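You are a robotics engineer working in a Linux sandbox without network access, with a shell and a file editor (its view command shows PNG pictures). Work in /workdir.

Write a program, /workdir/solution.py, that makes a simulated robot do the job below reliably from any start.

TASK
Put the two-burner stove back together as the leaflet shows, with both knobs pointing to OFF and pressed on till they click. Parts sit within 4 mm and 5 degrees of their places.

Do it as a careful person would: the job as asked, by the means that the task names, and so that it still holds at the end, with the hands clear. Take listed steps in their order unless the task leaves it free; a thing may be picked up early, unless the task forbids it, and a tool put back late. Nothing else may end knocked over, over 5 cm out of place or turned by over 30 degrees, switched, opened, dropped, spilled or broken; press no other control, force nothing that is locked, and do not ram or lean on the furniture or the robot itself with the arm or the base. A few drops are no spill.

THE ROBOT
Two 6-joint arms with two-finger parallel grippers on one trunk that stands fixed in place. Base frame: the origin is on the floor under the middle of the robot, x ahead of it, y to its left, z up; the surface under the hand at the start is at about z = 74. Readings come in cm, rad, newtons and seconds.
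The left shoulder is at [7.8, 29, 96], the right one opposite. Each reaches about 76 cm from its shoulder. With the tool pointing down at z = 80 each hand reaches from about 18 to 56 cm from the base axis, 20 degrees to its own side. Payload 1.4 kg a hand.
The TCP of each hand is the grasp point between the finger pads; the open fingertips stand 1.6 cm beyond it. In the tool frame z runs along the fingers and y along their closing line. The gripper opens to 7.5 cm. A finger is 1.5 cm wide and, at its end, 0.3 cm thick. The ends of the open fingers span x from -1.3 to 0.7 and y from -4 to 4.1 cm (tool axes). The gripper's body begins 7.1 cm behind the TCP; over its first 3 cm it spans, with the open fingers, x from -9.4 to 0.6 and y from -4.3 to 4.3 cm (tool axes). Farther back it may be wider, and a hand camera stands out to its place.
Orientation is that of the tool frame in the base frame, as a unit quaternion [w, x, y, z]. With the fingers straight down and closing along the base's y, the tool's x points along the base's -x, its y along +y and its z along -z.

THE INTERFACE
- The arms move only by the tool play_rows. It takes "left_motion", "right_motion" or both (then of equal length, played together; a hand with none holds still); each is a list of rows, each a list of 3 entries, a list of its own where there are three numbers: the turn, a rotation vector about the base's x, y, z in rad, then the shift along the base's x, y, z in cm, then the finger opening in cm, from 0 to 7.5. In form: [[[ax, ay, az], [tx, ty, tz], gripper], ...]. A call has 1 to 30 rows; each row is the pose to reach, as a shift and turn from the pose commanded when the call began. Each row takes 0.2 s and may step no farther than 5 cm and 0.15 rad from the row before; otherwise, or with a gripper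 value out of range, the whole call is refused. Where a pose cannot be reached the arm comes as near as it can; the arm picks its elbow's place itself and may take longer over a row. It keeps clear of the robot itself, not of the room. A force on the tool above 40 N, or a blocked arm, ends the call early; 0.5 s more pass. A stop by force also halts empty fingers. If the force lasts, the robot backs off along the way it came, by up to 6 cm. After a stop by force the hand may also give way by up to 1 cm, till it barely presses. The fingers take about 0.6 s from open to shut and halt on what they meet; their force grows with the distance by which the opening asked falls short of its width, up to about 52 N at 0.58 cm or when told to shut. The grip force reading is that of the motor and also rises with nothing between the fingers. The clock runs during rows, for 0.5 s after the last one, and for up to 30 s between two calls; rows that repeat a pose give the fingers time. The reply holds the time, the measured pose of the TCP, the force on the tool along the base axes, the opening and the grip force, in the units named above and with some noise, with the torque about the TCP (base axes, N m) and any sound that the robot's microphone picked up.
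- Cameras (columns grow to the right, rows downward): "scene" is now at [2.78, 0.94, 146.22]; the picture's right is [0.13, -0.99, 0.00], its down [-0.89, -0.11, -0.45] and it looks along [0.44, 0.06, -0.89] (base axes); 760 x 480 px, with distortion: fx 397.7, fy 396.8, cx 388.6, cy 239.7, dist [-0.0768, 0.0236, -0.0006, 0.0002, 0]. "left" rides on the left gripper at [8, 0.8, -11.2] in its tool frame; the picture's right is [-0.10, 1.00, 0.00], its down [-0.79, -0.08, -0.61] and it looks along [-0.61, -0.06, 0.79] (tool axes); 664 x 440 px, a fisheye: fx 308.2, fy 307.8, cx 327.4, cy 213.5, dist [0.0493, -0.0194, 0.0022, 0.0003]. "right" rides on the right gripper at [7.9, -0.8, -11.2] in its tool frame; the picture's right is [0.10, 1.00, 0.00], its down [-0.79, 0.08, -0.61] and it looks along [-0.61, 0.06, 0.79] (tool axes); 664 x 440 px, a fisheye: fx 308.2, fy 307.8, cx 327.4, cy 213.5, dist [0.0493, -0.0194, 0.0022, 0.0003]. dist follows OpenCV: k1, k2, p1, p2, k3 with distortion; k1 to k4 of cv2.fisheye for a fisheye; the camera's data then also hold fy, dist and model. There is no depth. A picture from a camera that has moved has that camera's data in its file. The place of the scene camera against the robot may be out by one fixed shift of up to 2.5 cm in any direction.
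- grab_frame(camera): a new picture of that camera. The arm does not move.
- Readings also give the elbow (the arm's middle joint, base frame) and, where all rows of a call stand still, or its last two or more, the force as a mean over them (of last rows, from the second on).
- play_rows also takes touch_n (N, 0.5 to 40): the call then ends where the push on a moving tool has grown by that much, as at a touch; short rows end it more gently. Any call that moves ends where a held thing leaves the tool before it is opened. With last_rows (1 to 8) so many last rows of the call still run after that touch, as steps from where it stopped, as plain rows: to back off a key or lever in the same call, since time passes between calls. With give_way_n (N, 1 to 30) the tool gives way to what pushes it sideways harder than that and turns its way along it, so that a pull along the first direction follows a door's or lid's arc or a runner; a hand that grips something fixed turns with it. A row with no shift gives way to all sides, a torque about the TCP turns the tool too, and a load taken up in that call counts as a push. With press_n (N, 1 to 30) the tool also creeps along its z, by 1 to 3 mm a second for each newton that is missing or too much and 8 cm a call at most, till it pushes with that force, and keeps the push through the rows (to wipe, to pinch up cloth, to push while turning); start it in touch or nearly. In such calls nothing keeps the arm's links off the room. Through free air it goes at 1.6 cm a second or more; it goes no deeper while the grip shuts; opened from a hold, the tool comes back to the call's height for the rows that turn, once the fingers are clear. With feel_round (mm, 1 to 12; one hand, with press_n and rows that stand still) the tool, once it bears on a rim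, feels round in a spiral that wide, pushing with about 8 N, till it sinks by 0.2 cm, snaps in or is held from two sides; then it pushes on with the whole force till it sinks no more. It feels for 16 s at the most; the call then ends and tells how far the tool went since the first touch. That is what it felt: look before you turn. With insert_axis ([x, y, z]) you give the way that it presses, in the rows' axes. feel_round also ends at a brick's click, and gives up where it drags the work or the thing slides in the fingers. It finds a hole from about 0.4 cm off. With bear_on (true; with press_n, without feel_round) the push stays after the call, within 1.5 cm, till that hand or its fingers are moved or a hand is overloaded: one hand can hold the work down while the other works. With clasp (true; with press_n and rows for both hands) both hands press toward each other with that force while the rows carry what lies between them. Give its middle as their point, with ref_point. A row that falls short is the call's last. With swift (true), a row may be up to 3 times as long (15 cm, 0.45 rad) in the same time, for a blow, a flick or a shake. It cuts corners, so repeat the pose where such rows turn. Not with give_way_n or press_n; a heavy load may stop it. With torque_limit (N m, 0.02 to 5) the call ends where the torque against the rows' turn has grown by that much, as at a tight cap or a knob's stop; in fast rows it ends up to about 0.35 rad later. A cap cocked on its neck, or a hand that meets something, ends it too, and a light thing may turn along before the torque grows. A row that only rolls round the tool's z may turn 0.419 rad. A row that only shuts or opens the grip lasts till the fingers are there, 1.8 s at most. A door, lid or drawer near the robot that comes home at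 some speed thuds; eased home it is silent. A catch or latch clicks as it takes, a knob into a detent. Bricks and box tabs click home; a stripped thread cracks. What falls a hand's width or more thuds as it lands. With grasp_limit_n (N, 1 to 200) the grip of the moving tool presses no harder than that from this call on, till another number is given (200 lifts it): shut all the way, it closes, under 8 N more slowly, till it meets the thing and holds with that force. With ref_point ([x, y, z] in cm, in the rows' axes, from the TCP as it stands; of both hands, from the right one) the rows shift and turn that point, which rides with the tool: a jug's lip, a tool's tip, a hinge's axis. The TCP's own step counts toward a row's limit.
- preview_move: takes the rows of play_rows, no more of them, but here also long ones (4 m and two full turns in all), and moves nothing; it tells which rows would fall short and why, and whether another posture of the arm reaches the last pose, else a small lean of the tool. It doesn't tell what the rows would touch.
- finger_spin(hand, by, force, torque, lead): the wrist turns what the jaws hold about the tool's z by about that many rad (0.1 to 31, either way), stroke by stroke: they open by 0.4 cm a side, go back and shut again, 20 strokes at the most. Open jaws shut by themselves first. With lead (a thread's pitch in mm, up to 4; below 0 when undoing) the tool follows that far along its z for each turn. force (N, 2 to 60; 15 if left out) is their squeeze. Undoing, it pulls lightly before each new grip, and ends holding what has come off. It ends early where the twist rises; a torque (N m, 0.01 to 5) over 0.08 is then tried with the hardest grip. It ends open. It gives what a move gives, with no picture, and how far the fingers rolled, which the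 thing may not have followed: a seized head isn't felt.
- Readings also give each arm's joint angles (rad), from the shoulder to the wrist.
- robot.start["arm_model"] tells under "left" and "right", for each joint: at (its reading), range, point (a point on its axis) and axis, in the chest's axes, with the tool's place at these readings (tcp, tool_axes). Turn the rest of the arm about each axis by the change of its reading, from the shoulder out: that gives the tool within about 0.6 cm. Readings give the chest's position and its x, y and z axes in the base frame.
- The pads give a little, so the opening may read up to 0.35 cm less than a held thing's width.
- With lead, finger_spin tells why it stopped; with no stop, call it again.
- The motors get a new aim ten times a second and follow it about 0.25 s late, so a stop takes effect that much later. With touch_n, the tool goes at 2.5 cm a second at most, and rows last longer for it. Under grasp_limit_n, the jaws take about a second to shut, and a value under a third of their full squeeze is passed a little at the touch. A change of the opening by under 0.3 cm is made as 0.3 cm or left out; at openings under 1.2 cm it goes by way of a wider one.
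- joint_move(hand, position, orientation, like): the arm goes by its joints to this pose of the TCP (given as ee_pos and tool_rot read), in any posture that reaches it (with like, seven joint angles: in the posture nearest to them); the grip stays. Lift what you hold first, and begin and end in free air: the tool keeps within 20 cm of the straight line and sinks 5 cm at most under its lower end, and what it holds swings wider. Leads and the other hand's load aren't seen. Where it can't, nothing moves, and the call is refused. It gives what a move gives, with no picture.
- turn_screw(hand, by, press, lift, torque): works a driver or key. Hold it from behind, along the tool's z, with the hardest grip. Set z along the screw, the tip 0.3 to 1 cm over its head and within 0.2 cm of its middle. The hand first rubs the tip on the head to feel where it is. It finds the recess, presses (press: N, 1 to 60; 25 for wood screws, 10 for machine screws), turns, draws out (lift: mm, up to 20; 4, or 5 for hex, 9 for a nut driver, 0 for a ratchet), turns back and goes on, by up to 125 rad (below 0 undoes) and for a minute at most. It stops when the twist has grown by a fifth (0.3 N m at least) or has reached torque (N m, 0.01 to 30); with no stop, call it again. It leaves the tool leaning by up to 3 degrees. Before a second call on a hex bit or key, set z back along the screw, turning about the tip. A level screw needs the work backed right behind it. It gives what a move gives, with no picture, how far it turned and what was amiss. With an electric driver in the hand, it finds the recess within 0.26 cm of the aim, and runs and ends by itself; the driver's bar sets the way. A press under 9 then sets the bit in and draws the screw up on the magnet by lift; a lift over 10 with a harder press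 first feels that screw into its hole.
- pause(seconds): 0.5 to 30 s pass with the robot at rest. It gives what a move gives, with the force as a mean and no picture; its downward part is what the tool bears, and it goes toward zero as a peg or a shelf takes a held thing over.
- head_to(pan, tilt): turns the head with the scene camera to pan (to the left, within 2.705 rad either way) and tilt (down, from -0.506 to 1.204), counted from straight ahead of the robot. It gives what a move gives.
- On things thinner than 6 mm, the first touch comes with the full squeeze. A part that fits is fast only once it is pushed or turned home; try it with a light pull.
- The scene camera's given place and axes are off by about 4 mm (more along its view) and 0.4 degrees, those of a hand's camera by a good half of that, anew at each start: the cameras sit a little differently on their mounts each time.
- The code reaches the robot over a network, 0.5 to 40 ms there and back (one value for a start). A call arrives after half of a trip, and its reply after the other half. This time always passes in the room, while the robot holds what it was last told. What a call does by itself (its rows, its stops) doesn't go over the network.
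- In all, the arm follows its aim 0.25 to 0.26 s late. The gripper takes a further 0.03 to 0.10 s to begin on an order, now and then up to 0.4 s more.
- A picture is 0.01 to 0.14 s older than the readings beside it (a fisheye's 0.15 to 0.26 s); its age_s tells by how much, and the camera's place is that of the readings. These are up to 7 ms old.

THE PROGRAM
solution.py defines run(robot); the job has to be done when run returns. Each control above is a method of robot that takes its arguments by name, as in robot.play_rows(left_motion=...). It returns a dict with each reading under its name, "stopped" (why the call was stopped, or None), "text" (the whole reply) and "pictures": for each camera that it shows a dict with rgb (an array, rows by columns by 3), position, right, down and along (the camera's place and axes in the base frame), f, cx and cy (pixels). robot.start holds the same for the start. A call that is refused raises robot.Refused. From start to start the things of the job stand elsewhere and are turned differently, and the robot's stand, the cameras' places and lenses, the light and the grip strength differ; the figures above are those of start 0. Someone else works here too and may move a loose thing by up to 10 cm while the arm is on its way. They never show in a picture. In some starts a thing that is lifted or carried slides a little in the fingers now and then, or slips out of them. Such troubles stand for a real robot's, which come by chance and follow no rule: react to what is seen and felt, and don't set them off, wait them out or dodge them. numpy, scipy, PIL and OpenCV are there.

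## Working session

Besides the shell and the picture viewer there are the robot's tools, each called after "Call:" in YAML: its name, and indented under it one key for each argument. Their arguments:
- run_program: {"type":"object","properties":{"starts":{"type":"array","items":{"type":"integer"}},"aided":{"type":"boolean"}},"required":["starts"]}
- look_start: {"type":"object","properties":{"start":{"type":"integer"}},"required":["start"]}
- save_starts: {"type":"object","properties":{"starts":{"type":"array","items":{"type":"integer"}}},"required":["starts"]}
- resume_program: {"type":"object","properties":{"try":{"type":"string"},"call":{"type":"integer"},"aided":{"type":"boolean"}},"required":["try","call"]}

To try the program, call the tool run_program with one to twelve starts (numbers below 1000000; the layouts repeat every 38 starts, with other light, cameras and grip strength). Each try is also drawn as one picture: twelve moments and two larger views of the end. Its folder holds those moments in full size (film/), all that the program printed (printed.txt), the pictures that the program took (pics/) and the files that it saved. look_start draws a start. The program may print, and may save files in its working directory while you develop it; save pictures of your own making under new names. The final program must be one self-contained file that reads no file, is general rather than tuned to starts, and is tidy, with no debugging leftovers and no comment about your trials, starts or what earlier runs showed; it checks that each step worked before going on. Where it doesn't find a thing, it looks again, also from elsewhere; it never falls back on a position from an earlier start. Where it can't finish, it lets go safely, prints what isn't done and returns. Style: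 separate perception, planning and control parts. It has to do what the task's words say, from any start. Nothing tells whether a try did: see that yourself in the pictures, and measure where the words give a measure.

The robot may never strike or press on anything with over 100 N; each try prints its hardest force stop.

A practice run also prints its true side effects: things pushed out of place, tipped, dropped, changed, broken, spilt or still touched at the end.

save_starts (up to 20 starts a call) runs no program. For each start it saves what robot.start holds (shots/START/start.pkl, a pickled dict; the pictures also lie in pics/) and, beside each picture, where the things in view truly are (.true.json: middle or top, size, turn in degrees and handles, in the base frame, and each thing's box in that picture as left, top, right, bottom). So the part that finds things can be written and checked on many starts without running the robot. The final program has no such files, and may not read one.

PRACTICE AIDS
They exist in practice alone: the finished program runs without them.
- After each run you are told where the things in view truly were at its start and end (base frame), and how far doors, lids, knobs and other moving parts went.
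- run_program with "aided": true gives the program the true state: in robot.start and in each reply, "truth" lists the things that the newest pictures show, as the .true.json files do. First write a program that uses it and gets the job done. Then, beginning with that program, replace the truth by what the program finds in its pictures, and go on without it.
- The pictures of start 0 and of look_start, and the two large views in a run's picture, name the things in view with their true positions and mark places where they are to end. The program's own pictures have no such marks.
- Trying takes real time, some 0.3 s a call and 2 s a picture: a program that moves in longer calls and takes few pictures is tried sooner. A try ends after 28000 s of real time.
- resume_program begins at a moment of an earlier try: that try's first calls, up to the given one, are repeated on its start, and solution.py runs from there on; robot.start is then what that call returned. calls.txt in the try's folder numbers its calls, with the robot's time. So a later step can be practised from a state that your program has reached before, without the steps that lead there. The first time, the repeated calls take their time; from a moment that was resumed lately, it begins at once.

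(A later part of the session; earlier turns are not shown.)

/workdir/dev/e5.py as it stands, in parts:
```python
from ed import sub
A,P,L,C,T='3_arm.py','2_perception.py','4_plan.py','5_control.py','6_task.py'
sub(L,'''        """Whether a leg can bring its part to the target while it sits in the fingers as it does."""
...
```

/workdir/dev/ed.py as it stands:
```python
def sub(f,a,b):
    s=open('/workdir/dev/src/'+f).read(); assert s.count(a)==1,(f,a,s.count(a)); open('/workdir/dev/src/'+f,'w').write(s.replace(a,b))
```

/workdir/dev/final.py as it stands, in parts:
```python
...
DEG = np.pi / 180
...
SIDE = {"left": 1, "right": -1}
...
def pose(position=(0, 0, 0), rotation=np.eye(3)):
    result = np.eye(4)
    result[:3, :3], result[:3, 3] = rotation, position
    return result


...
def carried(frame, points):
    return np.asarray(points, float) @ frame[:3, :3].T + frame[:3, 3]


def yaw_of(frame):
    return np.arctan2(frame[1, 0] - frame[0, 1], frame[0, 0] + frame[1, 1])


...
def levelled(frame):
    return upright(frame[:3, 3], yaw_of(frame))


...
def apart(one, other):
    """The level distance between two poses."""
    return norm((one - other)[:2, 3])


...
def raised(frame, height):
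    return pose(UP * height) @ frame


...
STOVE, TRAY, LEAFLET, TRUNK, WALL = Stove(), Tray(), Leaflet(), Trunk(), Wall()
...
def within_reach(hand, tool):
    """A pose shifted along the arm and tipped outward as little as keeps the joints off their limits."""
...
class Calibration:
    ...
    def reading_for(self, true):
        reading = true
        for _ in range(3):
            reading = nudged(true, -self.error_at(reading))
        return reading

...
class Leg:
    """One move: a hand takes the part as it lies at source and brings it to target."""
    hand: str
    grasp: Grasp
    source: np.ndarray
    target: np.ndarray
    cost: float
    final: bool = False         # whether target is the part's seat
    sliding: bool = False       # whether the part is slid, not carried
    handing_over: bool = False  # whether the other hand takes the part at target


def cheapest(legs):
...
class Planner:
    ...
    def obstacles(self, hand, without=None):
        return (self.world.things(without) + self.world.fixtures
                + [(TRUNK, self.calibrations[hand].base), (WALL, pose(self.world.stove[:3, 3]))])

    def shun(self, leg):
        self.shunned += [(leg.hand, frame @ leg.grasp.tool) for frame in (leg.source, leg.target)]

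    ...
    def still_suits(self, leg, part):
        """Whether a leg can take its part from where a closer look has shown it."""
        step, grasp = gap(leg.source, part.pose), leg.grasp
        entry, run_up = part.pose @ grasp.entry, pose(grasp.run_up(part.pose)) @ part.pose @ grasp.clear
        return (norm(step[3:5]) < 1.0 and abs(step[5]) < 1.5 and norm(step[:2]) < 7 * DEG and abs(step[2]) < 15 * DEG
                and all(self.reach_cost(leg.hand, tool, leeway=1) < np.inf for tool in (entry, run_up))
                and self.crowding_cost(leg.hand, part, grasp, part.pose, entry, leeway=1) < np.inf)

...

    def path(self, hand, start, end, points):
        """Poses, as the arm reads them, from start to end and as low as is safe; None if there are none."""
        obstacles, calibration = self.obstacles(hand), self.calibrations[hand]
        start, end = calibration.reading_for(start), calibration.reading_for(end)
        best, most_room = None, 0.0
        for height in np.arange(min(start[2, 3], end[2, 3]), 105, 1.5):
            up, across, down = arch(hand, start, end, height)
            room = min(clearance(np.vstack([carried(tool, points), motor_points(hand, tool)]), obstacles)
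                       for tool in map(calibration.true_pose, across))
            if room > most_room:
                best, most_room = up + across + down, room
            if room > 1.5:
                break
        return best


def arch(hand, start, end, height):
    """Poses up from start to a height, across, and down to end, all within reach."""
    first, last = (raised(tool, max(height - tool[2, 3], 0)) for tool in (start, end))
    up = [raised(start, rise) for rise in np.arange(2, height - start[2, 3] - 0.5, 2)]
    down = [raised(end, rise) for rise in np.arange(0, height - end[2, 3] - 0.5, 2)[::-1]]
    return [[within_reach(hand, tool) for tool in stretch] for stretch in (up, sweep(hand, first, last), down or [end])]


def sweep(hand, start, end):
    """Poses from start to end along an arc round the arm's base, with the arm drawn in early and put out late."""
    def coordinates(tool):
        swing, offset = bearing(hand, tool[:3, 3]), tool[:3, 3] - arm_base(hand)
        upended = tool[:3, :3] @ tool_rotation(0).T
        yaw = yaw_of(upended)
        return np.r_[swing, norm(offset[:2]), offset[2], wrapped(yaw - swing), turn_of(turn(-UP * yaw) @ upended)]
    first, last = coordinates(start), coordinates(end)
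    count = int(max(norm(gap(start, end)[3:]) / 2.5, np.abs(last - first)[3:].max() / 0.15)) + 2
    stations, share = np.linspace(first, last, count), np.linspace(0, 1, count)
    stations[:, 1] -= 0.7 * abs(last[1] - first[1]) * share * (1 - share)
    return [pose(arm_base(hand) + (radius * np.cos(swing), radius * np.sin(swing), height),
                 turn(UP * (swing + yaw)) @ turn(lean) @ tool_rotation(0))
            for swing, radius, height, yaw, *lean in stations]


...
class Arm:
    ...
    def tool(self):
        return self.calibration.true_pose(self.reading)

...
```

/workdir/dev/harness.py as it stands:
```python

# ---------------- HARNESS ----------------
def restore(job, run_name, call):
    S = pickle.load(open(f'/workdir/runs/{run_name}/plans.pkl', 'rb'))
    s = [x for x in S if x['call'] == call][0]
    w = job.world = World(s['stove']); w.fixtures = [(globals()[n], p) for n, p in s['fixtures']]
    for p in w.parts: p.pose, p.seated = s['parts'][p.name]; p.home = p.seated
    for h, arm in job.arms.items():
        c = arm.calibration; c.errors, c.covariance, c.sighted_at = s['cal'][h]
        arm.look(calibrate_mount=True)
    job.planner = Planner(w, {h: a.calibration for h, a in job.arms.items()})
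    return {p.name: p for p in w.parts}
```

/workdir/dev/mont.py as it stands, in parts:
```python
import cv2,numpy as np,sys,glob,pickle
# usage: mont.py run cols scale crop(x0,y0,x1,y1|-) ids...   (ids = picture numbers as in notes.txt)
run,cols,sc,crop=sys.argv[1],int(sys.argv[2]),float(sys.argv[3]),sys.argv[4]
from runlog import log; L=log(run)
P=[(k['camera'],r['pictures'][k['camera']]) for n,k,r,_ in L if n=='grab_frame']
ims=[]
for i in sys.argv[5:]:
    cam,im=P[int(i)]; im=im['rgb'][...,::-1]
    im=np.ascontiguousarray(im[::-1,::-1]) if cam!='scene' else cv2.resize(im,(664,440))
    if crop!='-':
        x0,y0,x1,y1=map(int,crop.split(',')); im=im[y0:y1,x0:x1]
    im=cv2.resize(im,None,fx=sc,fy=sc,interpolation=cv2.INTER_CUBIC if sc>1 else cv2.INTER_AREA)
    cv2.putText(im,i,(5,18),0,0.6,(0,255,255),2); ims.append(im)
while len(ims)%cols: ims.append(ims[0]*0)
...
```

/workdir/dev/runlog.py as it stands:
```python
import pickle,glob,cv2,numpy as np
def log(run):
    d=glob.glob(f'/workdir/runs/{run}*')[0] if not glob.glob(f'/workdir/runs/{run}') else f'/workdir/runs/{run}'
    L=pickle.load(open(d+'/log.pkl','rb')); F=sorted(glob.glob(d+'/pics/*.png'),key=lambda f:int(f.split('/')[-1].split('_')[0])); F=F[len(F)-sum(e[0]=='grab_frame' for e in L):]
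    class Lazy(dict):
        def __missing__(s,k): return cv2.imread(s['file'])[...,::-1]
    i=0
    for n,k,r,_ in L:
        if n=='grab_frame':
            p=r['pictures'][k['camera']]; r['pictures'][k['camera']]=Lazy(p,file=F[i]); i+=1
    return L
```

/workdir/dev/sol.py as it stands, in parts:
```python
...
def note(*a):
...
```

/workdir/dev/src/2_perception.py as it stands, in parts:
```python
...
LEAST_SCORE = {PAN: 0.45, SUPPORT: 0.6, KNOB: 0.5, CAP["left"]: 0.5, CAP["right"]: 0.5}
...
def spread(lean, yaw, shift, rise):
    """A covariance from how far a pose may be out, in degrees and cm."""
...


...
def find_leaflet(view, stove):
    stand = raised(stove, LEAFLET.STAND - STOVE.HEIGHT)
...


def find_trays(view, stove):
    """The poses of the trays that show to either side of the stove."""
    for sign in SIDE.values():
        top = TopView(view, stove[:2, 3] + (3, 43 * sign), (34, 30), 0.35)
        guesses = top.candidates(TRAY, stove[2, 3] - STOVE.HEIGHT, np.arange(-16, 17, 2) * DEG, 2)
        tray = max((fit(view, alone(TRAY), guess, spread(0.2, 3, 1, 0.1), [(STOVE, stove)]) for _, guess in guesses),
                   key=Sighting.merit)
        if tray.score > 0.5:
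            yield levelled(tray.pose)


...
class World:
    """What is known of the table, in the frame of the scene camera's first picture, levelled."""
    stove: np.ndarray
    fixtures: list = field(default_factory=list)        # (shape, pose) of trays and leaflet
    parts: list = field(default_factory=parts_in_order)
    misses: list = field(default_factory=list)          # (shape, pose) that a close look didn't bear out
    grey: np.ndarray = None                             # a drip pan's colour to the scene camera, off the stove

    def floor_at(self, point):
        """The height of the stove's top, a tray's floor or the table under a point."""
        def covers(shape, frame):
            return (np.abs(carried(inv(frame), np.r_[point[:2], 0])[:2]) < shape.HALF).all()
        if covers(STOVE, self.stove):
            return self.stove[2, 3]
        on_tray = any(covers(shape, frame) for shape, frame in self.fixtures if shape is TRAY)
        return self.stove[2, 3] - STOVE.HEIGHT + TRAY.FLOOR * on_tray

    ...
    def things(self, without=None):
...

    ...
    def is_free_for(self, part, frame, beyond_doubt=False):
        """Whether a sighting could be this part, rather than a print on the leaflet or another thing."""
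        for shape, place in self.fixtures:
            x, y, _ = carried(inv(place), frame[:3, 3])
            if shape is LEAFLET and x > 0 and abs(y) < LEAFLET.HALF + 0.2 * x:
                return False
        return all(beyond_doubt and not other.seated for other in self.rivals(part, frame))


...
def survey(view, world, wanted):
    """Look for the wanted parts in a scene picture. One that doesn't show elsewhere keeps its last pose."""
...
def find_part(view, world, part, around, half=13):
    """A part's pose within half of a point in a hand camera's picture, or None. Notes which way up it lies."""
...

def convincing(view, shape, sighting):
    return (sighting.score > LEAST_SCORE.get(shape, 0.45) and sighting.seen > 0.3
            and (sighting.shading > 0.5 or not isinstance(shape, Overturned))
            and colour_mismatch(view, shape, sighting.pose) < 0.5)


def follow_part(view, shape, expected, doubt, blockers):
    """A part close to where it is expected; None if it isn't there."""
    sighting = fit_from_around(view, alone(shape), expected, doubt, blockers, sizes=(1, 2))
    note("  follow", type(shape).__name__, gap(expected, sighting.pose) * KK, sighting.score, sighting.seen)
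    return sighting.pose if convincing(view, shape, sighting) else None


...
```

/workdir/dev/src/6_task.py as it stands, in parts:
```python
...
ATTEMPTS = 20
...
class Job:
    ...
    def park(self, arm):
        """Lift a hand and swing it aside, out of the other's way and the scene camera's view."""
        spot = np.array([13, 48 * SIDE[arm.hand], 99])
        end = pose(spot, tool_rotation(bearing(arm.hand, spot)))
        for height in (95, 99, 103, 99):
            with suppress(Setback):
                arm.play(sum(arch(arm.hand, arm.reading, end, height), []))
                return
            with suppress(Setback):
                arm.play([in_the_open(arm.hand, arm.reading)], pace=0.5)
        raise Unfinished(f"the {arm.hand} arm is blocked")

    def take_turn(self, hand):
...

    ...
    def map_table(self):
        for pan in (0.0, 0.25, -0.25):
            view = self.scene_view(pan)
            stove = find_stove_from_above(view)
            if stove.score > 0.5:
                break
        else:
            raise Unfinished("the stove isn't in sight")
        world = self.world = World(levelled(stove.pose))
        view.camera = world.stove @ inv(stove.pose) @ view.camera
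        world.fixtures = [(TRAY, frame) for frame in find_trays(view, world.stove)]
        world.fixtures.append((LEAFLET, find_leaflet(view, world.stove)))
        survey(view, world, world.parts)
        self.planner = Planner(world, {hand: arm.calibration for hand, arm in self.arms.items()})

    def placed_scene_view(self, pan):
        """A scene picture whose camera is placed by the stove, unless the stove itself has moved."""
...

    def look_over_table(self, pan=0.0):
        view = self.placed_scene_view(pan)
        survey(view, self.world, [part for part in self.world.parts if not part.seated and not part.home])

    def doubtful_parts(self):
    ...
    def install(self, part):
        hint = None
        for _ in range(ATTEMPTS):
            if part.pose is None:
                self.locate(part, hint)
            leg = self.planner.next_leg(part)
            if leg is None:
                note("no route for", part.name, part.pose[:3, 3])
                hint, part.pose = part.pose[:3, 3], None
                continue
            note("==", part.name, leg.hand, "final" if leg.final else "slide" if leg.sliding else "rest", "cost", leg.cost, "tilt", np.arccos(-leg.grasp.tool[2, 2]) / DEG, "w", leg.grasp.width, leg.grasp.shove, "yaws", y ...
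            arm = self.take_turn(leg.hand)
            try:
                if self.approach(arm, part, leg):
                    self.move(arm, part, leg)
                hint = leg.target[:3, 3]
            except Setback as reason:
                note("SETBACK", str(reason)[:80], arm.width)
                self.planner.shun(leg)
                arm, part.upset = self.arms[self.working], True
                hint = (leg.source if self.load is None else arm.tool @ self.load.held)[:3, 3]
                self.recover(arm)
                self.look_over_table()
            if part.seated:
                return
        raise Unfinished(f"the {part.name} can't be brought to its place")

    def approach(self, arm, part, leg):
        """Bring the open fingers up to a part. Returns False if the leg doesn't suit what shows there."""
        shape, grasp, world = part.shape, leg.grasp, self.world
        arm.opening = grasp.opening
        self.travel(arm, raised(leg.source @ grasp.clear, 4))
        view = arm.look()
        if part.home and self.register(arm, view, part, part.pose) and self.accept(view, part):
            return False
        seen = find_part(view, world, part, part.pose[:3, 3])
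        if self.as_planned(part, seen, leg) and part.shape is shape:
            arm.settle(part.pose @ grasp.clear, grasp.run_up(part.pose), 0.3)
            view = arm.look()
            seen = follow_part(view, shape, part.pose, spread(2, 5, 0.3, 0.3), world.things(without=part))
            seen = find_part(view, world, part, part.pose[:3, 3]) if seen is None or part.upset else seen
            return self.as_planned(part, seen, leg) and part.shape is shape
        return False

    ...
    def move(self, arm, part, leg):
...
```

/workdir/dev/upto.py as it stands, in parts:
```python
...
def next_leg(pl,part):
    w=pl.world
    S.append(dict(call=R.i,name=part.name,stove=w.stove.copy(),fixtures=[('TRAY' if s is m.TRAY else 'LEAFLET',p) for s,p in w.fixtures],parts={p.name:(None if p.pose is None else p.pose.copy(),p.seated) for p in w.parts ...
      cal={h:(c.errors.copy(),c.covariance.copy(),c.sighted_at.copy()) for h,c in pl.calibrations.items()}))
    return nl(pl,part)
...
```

```bash
cd /workdir/dev; for r in 208 170 207; do echo "#### $r"; cut -c1-150 ../runs/035_start$r/notes.txt | awk -F'[][,]' '$2>=250 && $2<=300' | grep -v "stove \[" | awk '!/candidate/ || $(NF-3)>0.42' | head -60; done
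```

```text
#### 208
[253,59]   candidate small burner cap Cap [39.72 29.91 75.54] 0.65 1.00 1.67 0.00
[253,59]   seen [ 0.    0.    0.   -0.07  0.16  0.04]
[256,60]   follow Cap [ 0.59  0.44  0.   -0.02 -0.02 -0.02] 0.47 1.00
[256,60]   candidate small burner cap Cap [39.7  29.9  75.52] 0.48 1.00 0.97 0.00
[256,60]   candidate small burner cap Cap [39.7  29.89 75.51] 0.47 1.00 0.91 0.00
[256,60]   candidate small burner cap Cap [39.7  29.9  75.52] 0.48 1.00 0.96 0.00
[256,60]   candidate small burner cap Cap [39.69 29.91 75.52] 0.46 1.00 0.86 0.00
[256,60]   candidate small burner cap Cap [39.7  29.9  75.51] 0.48 1.00 0.93 0.00
[256,60]   candidate small burner cap Cap [39.69 29.91 75.52] 0.47 1.00 1.04 0.00
[256,60]   candidate small burner cap Cap [39.6  30.62 82.39] 0.60 0.91 0.65 0.00
[256,60]   candidate small burner cap Cap [39.7  29.9  75.52] 0.48 1.00 0.95 0.00
[256,60]   candidate small burner cap Cap [42.88 21.1  81.81] 0.50 1.00 2.31 0.00
[256,60]   candidate small burner cap Cap [40.19 21.47 81.93] 0.49 1.00 5.58 0.00
[256,60] SETBACK it isn't where it was 6.61
[263,61] scene 0.00 0.72 [-0.1   0.18 -0.01 -0.01 -0.02 -0.07]
[263,61] survey left pan support [53.74 46.75] 0.39 [0.39 0.39]
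[263,61] survey right pan support [ 50.06 -51.05] 0.40 [0.4  0.38]
[263,61] survey small burner cap [39.88 29.87] 0.03 [ 0.03 -1.   -1.  ]
[263,61] survey left knob [27.76 34.66] 0.36 [ 0.36  0.35 -1.  ]
[263,61] survey right knob [ 27.24 -35.1 ] 0.36 [ 0.36  0.35 -1.  ]
[263,61] == small burner cap left final cost 5.01 tilt 36.00 w 5.00 0.00 yaws -74.91 -74.94
[267,62]   candidate small burner cap Cap [39.71 29.95 75.55] 0.60 1.00 1.68 0.00
[267,62]   candidate small burner cap Overturned [41.38 17.45 82.22] 0.49 1.00 5.49 0.42
[267,62]   candidate small burner cap Overturned [43.42 17.67 82.23] 0.48 1.00 6.48 0.42
[267,62]   candidate small burner cap Overturned [40.38 22.68 83.06] 0.43 1.00 9.56 0.29
[267,62]   seen [ 0.    0.   -0.   -0.17  0.08  0.05]
[270,63]   follow Cap [ 0.77  0.62 -0.   -0.02 -0.06 -0.03] 0.45 1.00
[270,63]   candidate small burner cap Cap [39.69 29.89 75.51] 0.47 1.00 1.33 0.00
[270,63]   candidate small burner cap Cap [39.7  29.87 75.5 ] 0.47 1.00 1.28 0.00
[270,63]   candidate small burner cap Cap [39.69 29.89 75.51] 0.47 1.00 1.33 0.00
[270,63]   candidate small burner cap Cap [39.69 29.88 75.51] 0.46 1.00 1.28 0.00
[270,63]   candidate small burner cap Cap [39.61 29.7  75.63] 0.45 1.00 6.34 0.00
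[270,63]   candidate small burner cap Cap [39.58 29.81 75.69] 0.44 1.00 6.74 0.00
[270,63]   candidate small burner cap Cap [41.44 19.44 82.33] 0.51 1.00 5.28 0.00
[270,63]   candidate small burner cap Cap [42.07 24.12 81.  ] 0.64 1.00 5.04 0.00
[270,63]   candidate small burner cap Cap [39.69 29.88 75.51] 0.47 1.00 1.33 0.00
[270,63]   candidate small burner cap Cap [39.87 23.8  81.01] 0.60 1.00 5.03 0.00
[270,63]   candidate small burner cap Overturned [42.75 21.89 81.17] 0.58 1.00 4.68 0.48
[270,63]   candidate small burner cap Overturned [40.52 21.44 81.16] 0.59 1.00 4.57 0.48
[270,63]   candidate small burner cap Overturned [39.83 32.62 81.87] 0.62 0.86 6.29 0.50
[270,63] SETBACK it isn't where it was 6.59
[277,64] scene 0.00 0.73 [-0.1   0.18 -0.01 -0.01 -0.02 -0.07]
[277,64] survey left pan support [53.72 46.73] 0.39 [0.39 0.39]
[277,64] survey right pan support [ 50.07 -51.06] 0.40 [0.4  0.38]
[277,64] survey left knob [27.76 34.66] 0.36 [0.36 0.36]
[277,64] survey right knob [ 27.24 -35.09] 0.37 [0.37 0.35]
[280,65]   candidate small burner cap Cap [39.87 29.96 75.53] 0.78 1.00 0.57 0.00
[280,65]   candidate small burner cap Overturned [59.51 27.82 76.79] 0.56 1.00 15.17 0.70
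[280,65]   candidate small burner cap Overturned [59.4  27.81 76.83] 0.57 1.00 16.06 0.73
[280,65]   candidate small burner cap Overturned [41.87 11.67 81.77] 0.46 0.88 7.45 0.64
[280,65]   candidate small burner cap Overturned [40.66 12.77 82.6 ] 0.45 0.99 9.05 0.69
[280,65] == small burner cap left final cost 4.95 tilt 36.00 w 5.00 0.00 yaws -45.01 -14.94
[283,66]   candidate small burner cap Cap [39.77 30.01 75.48] 0.66 1.00 1.83 0.00
[283,66]   seen [ 0.    0.    0.   -0.1   0.05 -0.05]
[286,67]   follow Cap [ 0.05  1.2   0.   -0.06 -0.03  0.05] 0.53 1.00
[286,67]   candidate small burner cap Cap [39.91 29.62 75.53] 0.55 1.00 5.68 0.00
[286,67]   candidate small burner cap Overturned [48.15 23.59 83.24] 0.49 0.05 1.27 0.00
[286,67]   candidate small burner cap Overturned [49.68 22.61 82.98] 0.45 0.55 1.92 0.42
[286,67]   candidate small burner cap Overturned [32.89 34.23 81.92] 0.54 0.48 5.26 0.73
[286,67]   seen [ 3.74  4.27 -0.    0.04 -0.33  0.  ]
#### 170
[255,61]   candidate small burner cap Cap [41.11 30.92 76.2 ] 0.64 1.00 1.51 0.00
[255,61]   seen [ 0.    0.    0.   -0.08 -0.03  0.07]
[258,62]   follow Cap [ 0.31  0.02 -0.   -0.03 -0.06 -0.04] 0.47 1.00
[258,62]   candidate small burner cap Cap [41.08 30.85 76.16] 0.48 1.00 0.38 0.00
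[258,62]   candidate small burner cap Cap [41.1  30.75 76.11] 0.46 1.00 0.36 0.00
[258,62]   candidate small burner cap Cap [40.78 31.63 76.63] 0.45 1.00 3.09 0.00
[258,62]   candidate small burner cap Cap [28.96 36.93 76.27] 0.46 0.24 1.80 0.00
[258,62]   candidate small burner cap Cap [41.08 30.85 76.16] 0.48 1.00 0.40 0.00
[258,62]   candidate small burner cap Cap [41.1  30.76 76.11] 0.47 1.00 0.08 0.00
[258,62]   candidate small burner cap Cap [41.04 31.06 76.12] 0.44 1.00 5.48 0.00
[258,62]   candidate small burner cap Cap [41.08 30.83 76.15] 0.48 1.00 0.33 0.00
[258,62]   candidate small burner cap Cap [42.2  25.53 81.87] 0.75 1.00 7.27 0.00
[258,62]   candidate small burner cap Cap [43.18 24.97 81.82] 0.85 1.00 7.55 0.00
[258,62]   candidate small burner cap Cap [42.65 16.04 81.61] 0.59 0.41 2.20 0.00
[258,62]   candidate small burner cap Cap [41.08 30.84 76.16] 0.48 1.00 0.37 0.00
[258,62] SETBACK it isn't where it was 6.60
[265,63] scene 0.00 0.71 [ 0.09 -0.1   0.   -0.01 -0.02 -0.13]
[265,63] survey left pan support [55.14 47.85] 0.39 [0.4  0.39]
[265,63] survey right pan support [ 51.42 -49.94] 0.41 [0.41 0.38]
[265,63] survey small burner cap [41.27 31.02] 0.07 [ 0.07 -1.   -1.  ]
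[265,63] survey left knob [29.15 35.78] 0.34 [ 0.34  0.32 -1.  ]
[265,63] survey right knob [ 28.51 -33.88] 0.33 [ 0.34  0.33 -1.  ]
[265,63] == small burner cap left final cost 5.04 tilt 36.00 w 5.00 0.00 yaws -74.99 -74.96
[269,64]   candidate small burner cap Cap [41.1  30.89 76.19] 0.66 1.00 1.54 0.00
[269,64]   candidate small burner cap Overturned [42.35 17.86 82.9 ] 0.49 1.00 5.62 0.48
[269,64]   candidate small burner cap Overturned [41.79 22.86 82.99] 0.60 1.00 11.49 0.73
[269,64]   candidate small burner cap Overturned [44.19 17.83 82.84] 0.59 1.00 3.04 0.73
[269,64]   candidate small burner cap Overturned [32.06 23.28 81.63] 0.62 0.89 15.77 0.57
[269,64]   seen [ 0.    0.    0.   -0.17 -0.13  0.05]
[272,65]   follow Cap [ 0.34  0.16 -0.   -0.04 -0.05 -0.03] 0.51 1.00
[272,65]   candidate small burner cap Cap [41.06 30.83 76.15] 0.52 1.00 0.42 0.00
[272,65]   candidate small burner cap Overturned [43.58 20.53 81.67] 0.66 1.00 5.13 0.47
[272,65]   candidate small burner cap Overturned [41.89 20.55 81.73] 0.58 1.00 4.98 0.44
[272,65]   candidate small burner cap Overturned [40.76 32.12 83.29] 0.56 0.73 3.19 0.34
[272,65]   candidate small burner cap Overturned [43.15 21.03 82.83] 0.69 0.76 4.77 0.69
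[272,65]   seen [ 0.    0.    0.   -0.21 -0.2   0.02]
[274,65]   at it [ 0.07  0.04  0.14 -0.02 -0.08 -0.03]
[275,65]   grip width 4.86 5.00
[278,66]       T small burner cap [40.7, 29.6, 77.7] 1
[278,66]   follow Cap [ 1.16 -0.52 -0.05  0.01  0.    0.06] 0.46 0.65
[278,66]   in hand [-0.  0. -0.  0. -0.  0.]
[282,67]       T small burner cap [45.1, -14.5, 90.4] 1
[282,67]   follow Cap [ 0.33 -0.25 -0.07 -0.02  0.02  0.08] 0.68 0.66
[288,68]       T small burner cap [45.3, -14.7, 84.4] 0
[288,68]   follow Cap [ 0.55 -0.25  0.    0.01  0.02  0.02] 0.73 0.65
[288,68]   servo [-0.46  0.34 -0.12  0.06  0.08  0.19]
[291,69]       T small burner cap [45.4, -15.0, 83.6] 0
[291,69]   follow Cap [-0.04  0.15  0.03  0.02 -0.04 -0.04] 0.68 0.66
[291,69]   down [-0.53 -0.16 -0.03  0.05 -0.38 -0.08] [-4.3, 3.5, -0.7]
[296,70]   follow Cap [ 1.09 -0.09 -0.    0.01 -0.2  -0.  ] 0.78 0.88
[296,70]   seat small burner cap [ 1.09 -0.09 -0.    0.01 -0.2  -0.  ]
[296,70] == left pan support left final cost 0.25 tilt 8.00 w 0.45 0.00 yaws -4.62 0.04
[299,71]   candidate left pan support Support [55.   48.2  76.13] 0.90 0.88 0.65 0.90
[299,71]   seen [ 0.    0.   -0.08 -0.08  0.42 -0.  ]
#### 207
[250,61]       T large burner cap [48.2, 14.2, 84.6] 0
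[250,61]   follow Cap [ 0.39  0.35  0.05 -0.06 -0.    0.06] 0.67 0.76
[250,61]   servo [-0.38 -0.42  0.05  0.03  0.05  0.01]
[253,62]       T large burner cap [48.4, 14.3, 83.6] 0
[253,62]   follow Cap [-0.1   0.06  0.03  0.    0.02  0.02] 0.65 0.76
[253,62]   down [ 0.14  0.16 -0.03  0.06 -0.02  0.06] [-0.1, -0.2, 0.9]
[258,63]   follow Cap [-0.86  0.23 -0.    0.11 -0.05  0.  ] 0.76 0.84
[258,63]   seat large burner cap [-0.86  0.23 -0.    0.11 -0.05  0.  ]
[258,63] == small burner cap left final cost 2.75 tilt 32.00 w 5.00 0.00 yaws -75.01 -43.19
[264,64]   candidate small burner cap Cap [41.01 30.25 74.66] 0.51 1.00 2.43 0.00
[264,64]   seen [ 0.    0.   -0.   -0.21 -0.53 -0.08]
[267,65]   follow Cap [ 0.55  0.38  0.    0.    0.04 -0.08] 0.56 1.00
[267,65]   seen [ 0.    0.    0.   -0.21 -0.49 -0.16]
[269,65]   at it [ 0.03 -0.28 -0.03 -0.04 -0.01 -0.04]
[270,65]   grip width 4.87 5.00
[273,66]       T small burner cap [39.8, 31.5, 77.7] 0
[273,66]   follow Cap [ 0.38 -0.4  -0.02  0.02 -0.02  0.06] 0.31 0.66
[273,66] SETBACK it doesn't sit in the fingers as it should 4.87
[284,67] scene 0.00 0.67 [-0.01  0.24 -0.01 -0.14 -0.03  0.19]
[284,67] survey left pan support [57.05 48.49] 0.38 [0.38 0.37]
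[284,67] survey right pan support [ 57.49 -47.12] 0.38 [0.38 0.37]
[284,67] survey small burner cap [41.36 30.68] 0.31 [ 0.31 -1.   -1.  ]
[284,67] survey left knob [33.91 32.83] 0.31 [ 0.31  0.28 -1.  ]
[284,67] survey right knob [ 35.72 -34.39] 0.28 [ 0.3   0.28 -1.  ]
[284,67] == small burner cap left final cost 5.23 tilt 36.00 w 5.00 0.00 yaws -75.01 -13.19
[288,68]   candidate small burner cap Cap [41.13 30.21 74.62] 0.63 1.00 0.59 0.00
[288,68]   candidate small burner cap Overturned [47.55 16.11 80.72] 0.61 0.40 4.15 0.69
[288,68]   candidate small burner cap Overturned [45.06 21.16 81.55] 0.46 1.00 5.84 0.36
[288,68]   candidate small burner cap Overturned [43.7  27.72 82.78] 0.46 0.82 4.17 0.37
[288,68]   seen [ 0.    0.   -0.    0.11 -0.08  0.04]
[291,69]   follow Cap [ 1.04  0.08  0.   -0.02 -0.03 -0.01] 0.52 1.00
[291,69]   candidate small burner cap Cap [41.14 30.06 74.61] 0.46 1.00 1.00 0.00
[291,69]   candidate small burner cap Cap [41.17 29.9  74.54] 0.46 1.00 1.84 0.00
[291,69]   candidate small burner cap Cap [41.13 30.08 74.6 ] 0.46 1.00 0.40 0.00
[291,69]   candidate small burner cap Cap [41.08 29.77 74.68] 0.46 1.00 5.33 0.00
[291,69]   candidate small burner cap Cap [41.38 29.04 74.32] 0.48 1.00 2.34 0.00
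[291,69]   candidate small burner cap Cap [41.72 30.58 75.79] 0.70 1.00 22.48 0.00
[291,69]   candidate small burner cap Cap [53.66 28.82 81.64] 0.53 0.56 5.31 0.00
[291,69]   candidate small burner cap Cap [41.14 30.06 74.61] 0.46 1.00 1.01 0.00
[291,69]   candidate small burner cap Cap [42.49 30.22 80.8 ] 0.57 0.72 2.83 0.00
[291,69]   candidate small burner cap Cap [29.51 31.03 82.98] 0.48 1.00 8.43 0.00
[291,69]   candidate small burner cap Overturned [41.27 29.7  75.81] 0.69 1.00 22.52 0.56
[291,69]   candidate small burner cap Overturned [43.7  25.48 80.38] 0.55 0.94 4.18 0.48
[291,69]   candidate small burner cap Overturned [43.1  37.06 81.53] 0.56 0.31 2.29 0.00
[291,69] SETBACK it isn't where it was 6.58
[298,70] scene 0.00 0.66 [-0.01  0.23 -0.02 -0.15 -0.03  0.2 ]
[298,70] survey left pan support [57.05 48.49] 0.38 [0.38 0.37]
[298,70] survey right pan support [ 57.49 -47.12] 0.38 [0.38 0.37]
[298,70] survey small burner cap [41.34 30.68] 0.02 [ 0.02 -1.   -1.  ]
[298,70] survey left knob [33.91 32.83] 0.31 [ 0.31  0.28 -1.  ]
[298,70] survey right knob [ 35.73 -34.38] 0.28 [ 0.3   0.28 -1.  ]
[298,70] == small burner cap left final cost 5.88 tilt 36.00 w 5.00 0.00 yaws -45.02 -73.19
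```

```bash
cd /workdir/dev; python mont.py 035_start208 3 0.8 - 59 60 63; cp /tmp/a.png /tmp/b.png; python mont.py 035_start207 3 0.8 - 65 66 69; python -c "
import cv2,numpy as np
cv2.imwrite('/tmp/a.png',np.vstack([cv2.imread('/tmp/b.png'),cv2.imread('/tmp/a.png')]))"
```

```text
(no output)
```

View /tmp/a.png

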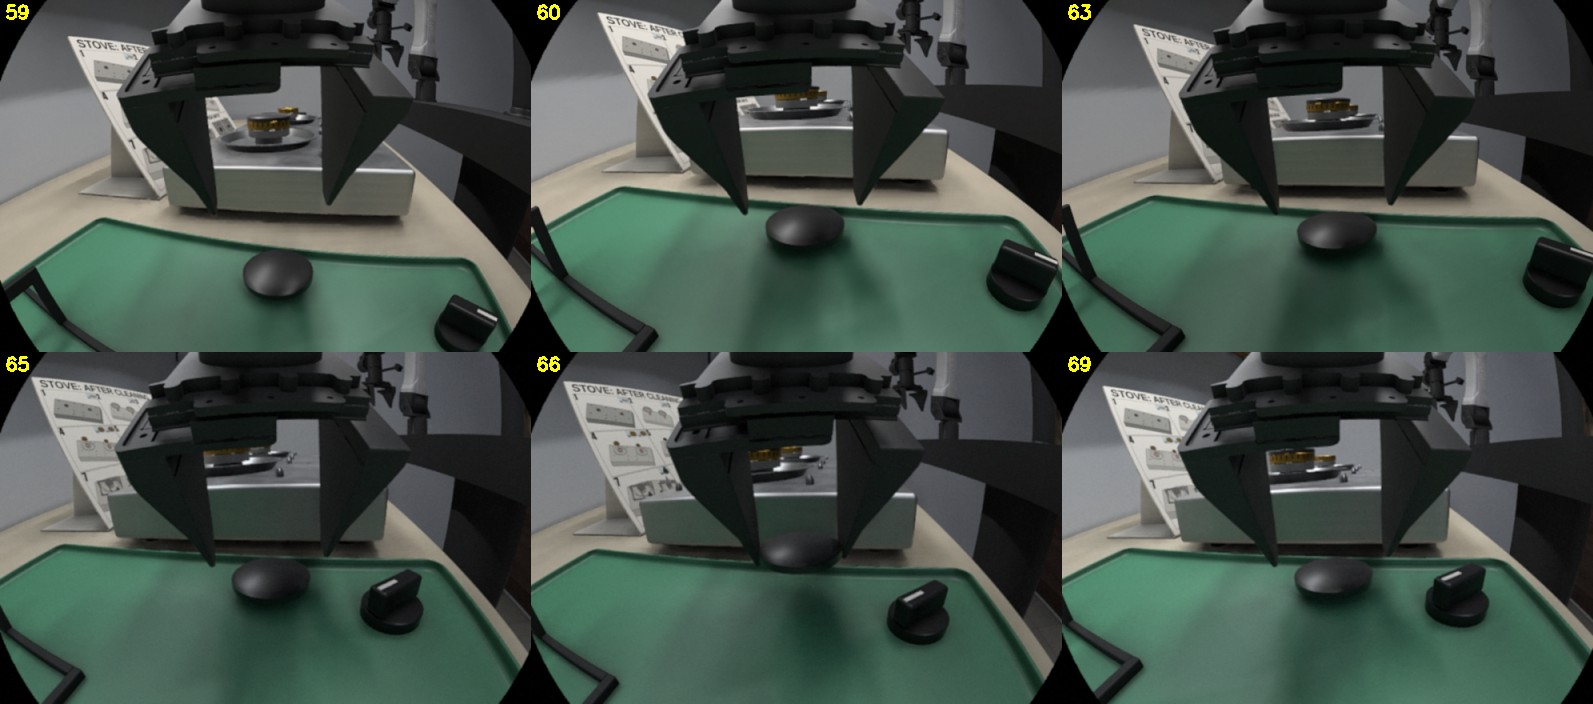

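```bash
cd /workdir/dev; cat src/0_head.py; cat > /tmp/e.py <<'E'
from ed import sub
# lenient second look
sub('2_perception.py','''def convincing(view, shape, sighting):
    return (sighting.score > LEAST_SCORE.get(shape, 0.45) and sighting.seen > 0.3''','''def convincing(view, shape, sighting, strictness=1.0):
    return (sighting.score > strictness * LEAST_SCORE.get(shape, 0.45) and sighting.seen > 0.3''')
sub('2_perception.py','def follow_part(view, shape, expected, doubt, blockers):','def follow_part(view, shape, expected, doubt, blockers, strictness=1.0):')
sub('2_perception.py','return sighting.pose if convincing(view, shape, sighting) else None','return sighting.pose if convincing(view, shape, sighting, strictness) else None')
sub('6_task.py','''            seen = follow_part(view, shape, part.pose, spread(2, 5, 0.3, 0.3), world.things(without=part))
            seen = find_part(view, world, part, part.pose[:3, 3]) if seen is None or part.upset else seen
''','''            seen = follow_part(view, shape, part.pose, spread(2, 5, 0.3, 0.3), world.things(without=part), 0.8)
            if seen is None or part.upset:
                found = find_part(view, world, part, part.pose[:3, 3])
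                seen = seen if found is None else found
''')
# trays
sub('2_perception.py','''    """The poses of the trays that show to either side of the stove."""
    for sign in SIDE.values():''','''    """The trays that show to either side of the stove, as (side, (shape, pose))."""
    for side, sign in SIDE.items():''')
sub('2_perception.py','''        if tray.score > 0.5:
            yield levelled(tray.pose)''','''        note("tray", side, tray.score, tray.seen, tray.pose[:3, 3], yaw_of(tray.pose) / DEG)
        if tray.score > 0.5:
            yield side, (TRAY, levelled(tray.pose))''')
sub('2_perception.py','''    fixtures: list = field(default_factory=list)        # (shape, pose) of trays and leaflet''','''    fixtures: dict = field(default_factory=dict)        # (shape, pose) of the leaflet and each side's tray''')
sub('2_perception.py','for shape, frame in self.fixtures if shape is TRAY','for shape, frame in self.fixtures.values() if shape is TRAY')
sub('2_perception.py','        for shape, place in self.fixtures:','        for shape, place in self.fixtures.values():')
sub('4_plan.py','self.world.things(without) + self.world.fixtures\n','self.world.things(without) + list(self.world.fixtures.values())\n')
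sub('6_task.py','''        world.fixtures = [(TRAY, frame) for frame in find_trays(view, world.stove)]
        world.fixtures.append((LEAFLET, find_leaflet(view, world.stove)))
''','''        world.fixtures = dict(find_trays(view, world.stove), leaflet=(LEAFLET, find_leaflet(view, world.stove)))
''')
sub('6_task.py','''    def look_over_table(self, pan=0.0):
        view = self.placed_scene_view(pan)
        survey(view, self.world, [part for part in self.world.parts if not part.seated and not part.home])
''','''    def look_over_table(self, pan=0.0, known=None):
        """Find the trays and the loose parts anew, but for one whose place is known."""
        view, world = self.placed_scene_view(pan), self.world
        world.fixtures.update(find_trays(view, world.stove))
        survey(view, world, [part for part in world.parts if not (part.seated or part.home or part is known)])
''')
# re-planning
sub('6_task.py','''        for _ in range(ATTEMPTS):
            if part.pose is None:''','''        for attempt in range(ATTEMPTS):
            if part.pose is None:''')
sub('6_task.py','''            arm = self.take_turn(leg.hand)
            try:
                if self.approach(arm, part, leg):
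                    self.move(arm, part, leg)
''','''            arm, leg.tolerance = self.take_turn(leg.hand), min(leg.tolerance + 0.4 * attempt, 2.5)
            try:
                if self.approach(arm, part, leg):
                    self.move(arm, part, leg)
                elif apart(part.pose, leg.source) > 3:
                    self.look_over_table(known=part)        # its neighbours may have moved with it
                elif attempt > 2:
                    self.planner.shun(leg)
''')
sub('4_plan.py','''    handing_over: bool = False  # whether the other hand takes the part at target
''','''    handing_over: bool = False  # whether the other hand takes the part at target
    tolerance: float = 1.0      # how far from source the part may turn out to lie
''')
sub('4_plan.py','''        return (norm(step[3:5]) < 1.0 and abs(step[5]) < 1.5 and norm(step[:2]) < 7 * DEG and abs(step[2]) < 15 * DEG
''','''        return (norm(step[3:5]) < leg.tolerance and abs(step[5]) < 0.5 + leg.tolerance
                and norm(step[:2]) < 7 * DEG and abs(step[2]) < 15 * DEG
''')
# way onto the stove
sub('4_plan.py','''    def path(self, hand, start, end, points):''','''    def stops(self, start, end):
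        """The poses that a path leads through. One onto the stove keeps off the narrow gap behind it."""
        (x, y, _), target = carried(inv(self.world.stove), [start[:3, 3], end[:3, 3]])
        if x < 7 or abs(y) < STOVE.HALF[1] or (np.abs(target[:2]) > STOVE.HALF).any():
            return [start, end]
        return [start, pose(self.world.stove[:3, 0] * (4 - x)) @ start, end]

    def path(self, hand, start, end, points):''')
sub('4_plan.py','''        start, end = calibration.reading_for(start), calibration.reading_for(end)
        best, most_room = None, 0.0
        for height in np.arange(min(start[2, 3], end[2, 3]), 105, 1.5):
            up, across, down = arch(hand, start, end, height)
''','''        stops = [calibration.reading_for(stop) for stop in self.stops(start, end)]
        best, most_room = None, 0.0
        for height in np.arange(min(stop[2, 3] for stop in stops), 105, 1.5):
            up, across, down = arch(hand, stops, height)
''')
s=open('src/4_plan.py').read()
sub('4_plan.py',s[s.index('def arch('):s.index('def sweep(')],'''def arch(hand, stops, height):
    """Poses up from the first stop to a height, across by the others, and down to the last, all within reach."""
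    start, end, tops = stops[0], stops[-1], [raised(tool, max(height - tool[2, 3], 0)) for tool in stops]
    up = [raised(start, rise) for rise in np.arange(2, height - start[2, 3] - 0.5, 2)]
    across = tops[:1] + [tool for first, last in zip(tops, tops[1:]) for tool in sweep(hand, first, last)[1:]]
    down = [raised(end, rise) for rise in np.arange(0, height - end[2, 3] - 0.5, 2)[::-1]]
    return [[within_reach(hand, tool) for tool in stretch] for stretch in (up, across, down or [end])]


''')
sub('6_task.py','arch(arm.hand, arm.reading, end, height)','arch(arm.hand, [arm.reading, end], height)')
E
PYTHONPATH=. python /tmp/e.py; ./final.sh; ./build.sh; awk 'length>120' final.py; cat pathtest.py planload.py
```

```text
"""Reassemble the two-burner stove in the order of its leaflet.

Lengths are in cm and angles in rad. A pose is a 4 x 4 matrix. A part's frame lies in the
middle of its foot; the stove's lies in the middle of its top plate, with x toward OFF.
"""
from contextlib import suppress
from dataclasses import dataclass, field, replace
from functools import cache, partial
from itertools import compress, product

import cv2
import numpy as np
from numpy.linalg import inv, norm
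from scipy.optimize import linear_sum_assignment
from scipy.spatial.transform import Rotation

DEG = np.pi / 180
AHEAD, ACROSS, UP = np.eye(3)
SIDE = {"left": 1, "right": -1}
OTHER = {"left": "right", "right": "left"}


def turn(vector):
    return Rotation.from_rotvec(vector).as_matrix()


def turn_of(matrix):
    return Rotation.from_matrix(matrix[:3, :3]).as_rotvec()


def pose(position=(0, 0, 0), rotation=np.eye(3)):
    result = np.eye(4)
    result[:3, :3], result[:3, 3] = rotation, position
    return result


def upright(position, yaw=0.0):
    return pose(position, turn(UP * yaw))


def carried(frame, points):
    return np.asarray(points, float) @ frame[:3, :3].T + frame[:3, 3]


def yaw_of(frame):
    return np.arctan2(frame[1, 0] - frame[0, 1], frame[0, 0] + frame[1, 1])


def lean_of(frame):
    return np.arccos(np.clip(frame[2, 2], -1, 1))


def levelled(frame):
    return upright(frame[:3, 3], yaw_of(frame))


def wrapped(angle, period=2 * np.pi):
    return (angle + period / 2) % period - period / 2


def gap(start, end):
    """Turn and shift that lead from one pose to another, in the base's axes."""
    return np.r_[turn_of(end[:3, :3] @ start[:3, :3].T), end[:3, 3] - start[:3, 3]]


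def apart(one, other):
    """The level distance between two poses."""
    return norm((one - other)[:2, 3])


def nudged(frame, step):
    return pose(frame[:3, 3] + step[3:], turn(step[:3]) @ frame[:3, :3])


def raised(frame, height):
    return pose(UP * height) @ frame


2009 final.py
from truthworld import *
import sys,time
def worst(h,start,aims):
    m=9; last=start
    for a in aims:
        st=gap(last,a)
        m=min(m,min(joint_margin(h,nudged(last,st*s)) for s in (0.5,1))); last=a
    return m
def parkend(h):
    spot = np.array([13, 48 * SIDE[h], 99]); return pose(spot, tool_rotation(bearing(h, spot)))
for s in sys.argv[1:]:
    w=world_of(truth_of(int(s))); P=Planner(w,{h:Calibration(h) for h in SIDE}); out=[]; t0=time.time(); tot=0
    for p in w.parts:
        for _ in range(3 if p.pose is not None else 0):
            l=P.next_leg(p)
            if l is None: out.append(f'{p.name} NO ROUTE'); break
            tot+=l.cost
            h=l.hand; pts=gripper_points(l.grasp.opening,l.grasp.opening); C=P.calibrations[h]
            a=raised(l.source@l.grasp.clear,4); b=raised(l.target@l.grasp.tool,8); c=raised(l.target@l.grasp.clear,3)
            old=p.pose
            for name,(u,v) in dict(go=(parkend(h),a),carry=(raised(l.source@l.grasp.tool,3),b)).items():
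                if name=='carry': p.pose=None
                A=P.path(h,u,v,pts)
                if A is None: out.append(f'{p.name} {name} none')
                elif (room:=min(clearance(np.vstack([carried(t,pts),motor_points(h,t)]),P.obstacles(h,p)) for t in map(C.true_pose,A)))<1: out.append(f'{p.name} {name} room {room:.1f}')
                elif (m:=worst(h,within_reach(h,C.reading_for(u)),A))<0.03: out.append(f'{p.name} {name} {m:.2f}')
            for name,u in dict(park1=a,park2=c).items():
                u=within_reach(h,u)
                if (m:=worst(h,u,sum(arch(h,u,parkend(h),95),[])))<0.03: out.append(f'{p.name} {name} {m:.2f}')
                room=min(clearance(np.vstack([carried(t,pts),motor_points(h,t)]),P.obstacles(h,p)) for t in sum(arch(h,u,parkend(h),95),[])[1:])
                if room<1: out.append(f'{p.name} {name} room {room:.1f}')
            if l.cost>6: out.append(f'{p.name} c{l.cost:.1f}')
            p.pose=l.target
            if l.final: break
        p.pose=w.stove@p.seat; p.seated=True
    print(s,f'{time.time()-t0:.0f}s total {tot:.1f}',' | '.join(out),flush=True)
import pickle, numpy as np
import sol as m
def load(run, index):
    S=pickle.load(open(f'/workdir/runs/{run}/plans.pkl','rb'))
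    s=S[index] if isinstance(index,int) else [x for x in S if x['call']==index[0]][0]
    w=m.World(s['stove']); w.fixtures=[(getattr(m,n),p) for n,p in s['fixtures']]
    for p in w.parts: p.pose,p.seated=s['parts'][p.name]
    cal={h:m.Calibration(h) for h in m.SIDE}
    for h,c in cal.items(): c.errors,c.covariance,c.sighted_at=s['cal'][h]
    return m.Planner(w,cal),[p for p in w.parts if p.name==s['name']][0]
```

```bash
cd /workdir/dev; cat truthworld.py; sed -i 's/arch(h,u,parkend(h),95)/arch(h,[u,parkend(h)],95)/g' pathtest.py; sed -i "s/w.fixtures=\[(getattr(m,n),p) for n,p in s\['fixtures'\]\]/w.fixtures=dict(enumerate((getattr(m,n),p) for n,p in s['fixtures']))/" planload.py; sed -i "s/for s,p in w.fixtures\]/for s,p in (w.fixtures.values() if isinstance(w.fixtures,dict) else w.fixtures)]/" upto.py; sed -i "s/w.fixtures = \[(globals()\[n\], p) for n, p in s\['fixtures'\]\]/w.fixtures = dict(zip(('left','right','leaflet'),[(globals()[n], p) for n, p in s['fixtures']]))/" harness.py
```

```text
import json,glob
from data import *
def truth_of(s):
    T={}
    def add(t): T.setdefault((t['name'],t['centre'][1]>sy if t['name'] in('pan support','drip pan','stove knob') else 0),t)
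    D=[]
    for f in glob.glob(f'/workdir/shots/{s}/pics/*.true.json'):
        d=json.load(open(f)); D+=d if isinstance(d,list) else d.get('things',d)
    for run in glob.glob(f'/workdir/runs/0*_start{s}/log.pkl'):
        try: D+=[t for e in [e for e in pickle.load(open(run,'rb')) if e[0]=='grab_frame'][:1] for t in e[2].get('truth') or []]
        except Exception: pass
    sy=next(t for t in D if t['name']=='two-burner stove')['centre'][1]
    for t in D: add(t)
    return T
def world_of(T):
    w=World(tpose(T['two-burner stove',0]))
    for n,sg in (('blue stove tray',-1),('green stove tray',1)):
        t=T.get((n,0)); w.fixtures.append((TRAY,upright(np.r_[t['centre'][:2],74],(t['yaw']+90)*DEG) if t else upright(np.r_[w.stove[:2,3]+(3,43*sg),74])))
    t=T.get(('stove leaflet',0)); w.fixtures.append((LEAFLET,upright(np.r_[t['centre'][:2],76.6],(t['yaw']+90)*DEG)@pose((-10,0,0)) if t else w.stove@pose((21,0,-3.6))))
    for p in w.parts:
        n=next(k for k,v in NAMES.items() if v is p.shape); t=T.get((n,p.side=='left' if p.shape in (PAN,SUPPORT,KNOB) else 0))
        if t: p.pose=upright(np.r_[t['centre'][:2],max(w.floor_at(np.array(t['centre'])),t['centre'][2]-p.shape.height/2-.1)],(t.get('yaw',0)+90)*DEG)
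    return w
def plan_all(w,level=3,cal=None):
    P=Planner(w,cal or {h:Calibration(h) for h in SIDE}); out=[]
    for p in w.parts:
        for _ in range(3 if p.pose is not None else 0):
            l=P.next_leg(p)
            if l is None: out.append(f'{p.name} NO ROUTE {p.pose[:3,3]} {yaw_of(p.pose)/DEG:.0f}'); break
            tilt=np.arccos(-l.grasp.tool[2,2])/DEG
            if l.cost>level or l.sliding: out.append(f"{p.name[0]}-{p.name.split()[-1]} {l.hand[0]} {'F' if l.final else 'S' if l.sliding else 'R'} c{l.cost:.1f} t{tilt:.0f}"+(f" wall {l.grasp.shove}" if isinstance(p.shape,Socket) and l.grasp.width<2 else '')+f" d{norm((p.pose[:3,3]-arm_base(l.hand))[:2]):.1f}")
            p.pose=l.target
            if l.final: break
        p.pose=w.stove@p.seat; p.seated=True
    return out
if __name__=='__main__':
    import sys
    for s in sys.argv[1:]: print(s,' | '.join(plan_all(world_of(truth_of(int(s))),4)))
```

```bash
cd /workdir/dev; sed -i "s/w.fixtures.append((TRAY,\(.*\)))$/w.fixtures[n]=(TRAY,\1)/; s/w.fixtures.append((LEAFLET,\(.*\)))$/w.fixtures['leaflet']=(LEAFLET,\1)/" truthworld.py; head -5 data.py; export OMP_NUM_THREADS=1 OPENBLAS_NUM_THREADS=1; (timeout 500 python pathtest.py 0 2 4 6 8 10 12 14 16 18 20 22 24 > /tmp/p1.txt 2>&1 &  timeout 500 python pathtest.py 1 3 5 7 9 11 13 15 17 19 21 23 25 > /tmp/p2.txt 2>&1; wait); cat /tmp/p1.txt /tmp/p2.txt | cut -c1-250
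```

```text
import pickle,glob,numpy as np,cv2
from sol import *
NAMES={'drip pan':PAN,'large burner cup':CUP['left'],'small burner cup':CUP['right'],'large flame ring':RING['left'],'small flame ring':RING['right'],'large burner cap':CAP['left'],'small burner cap':CAP['right'],'pan support':SUPPORT,'stove knob':KNOB}
def rpose(r,h):
    q=r[h+'_tool_rot']; return pose(r[h+'_ee_pos'],Rotation.from_quat([q[1],q[2],q[3],q[0]]).as_matrix())
0 7s total 17.8 
2 29s total 30.9 
4 14s total 28.5 
6 34s total 26.8 
8 33s total 36.3 large burner cup c6.8
10 23s total 17.7 
12 13s total 25.8 
14 36s total 26.4 right drip pan go room 0.8 | right drip pan park1 room 0.8
16 46s total 49.5 large burner cup c9.7 | small flame ring c14.6
18 11s total 23.9 left knob carry room 0.8 | left knob c6.6
20 16s total 19.8 
22 11s total 25.7 
24 11s total 23.5 small burner cup c6.8
1 14s total 24.3 
3 30s total 18.5 
5 21s total 22.6 
7 22s total 20.0 right drip pan go room 0.8 | right drip pan park1 room 0.8
9 9s total 20.5 
11 23s total 22.6 
13 9s total 22.1 
15 37s total 32.9 large burner cup c9.8
17 13s total 27.2 
19 14s total 20.7 
21 34s total 27.7 
23 11s total 23.3 
25 23s total 28.7 large burner cup go room 1.0 | large burner cup carry room 1.0
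```

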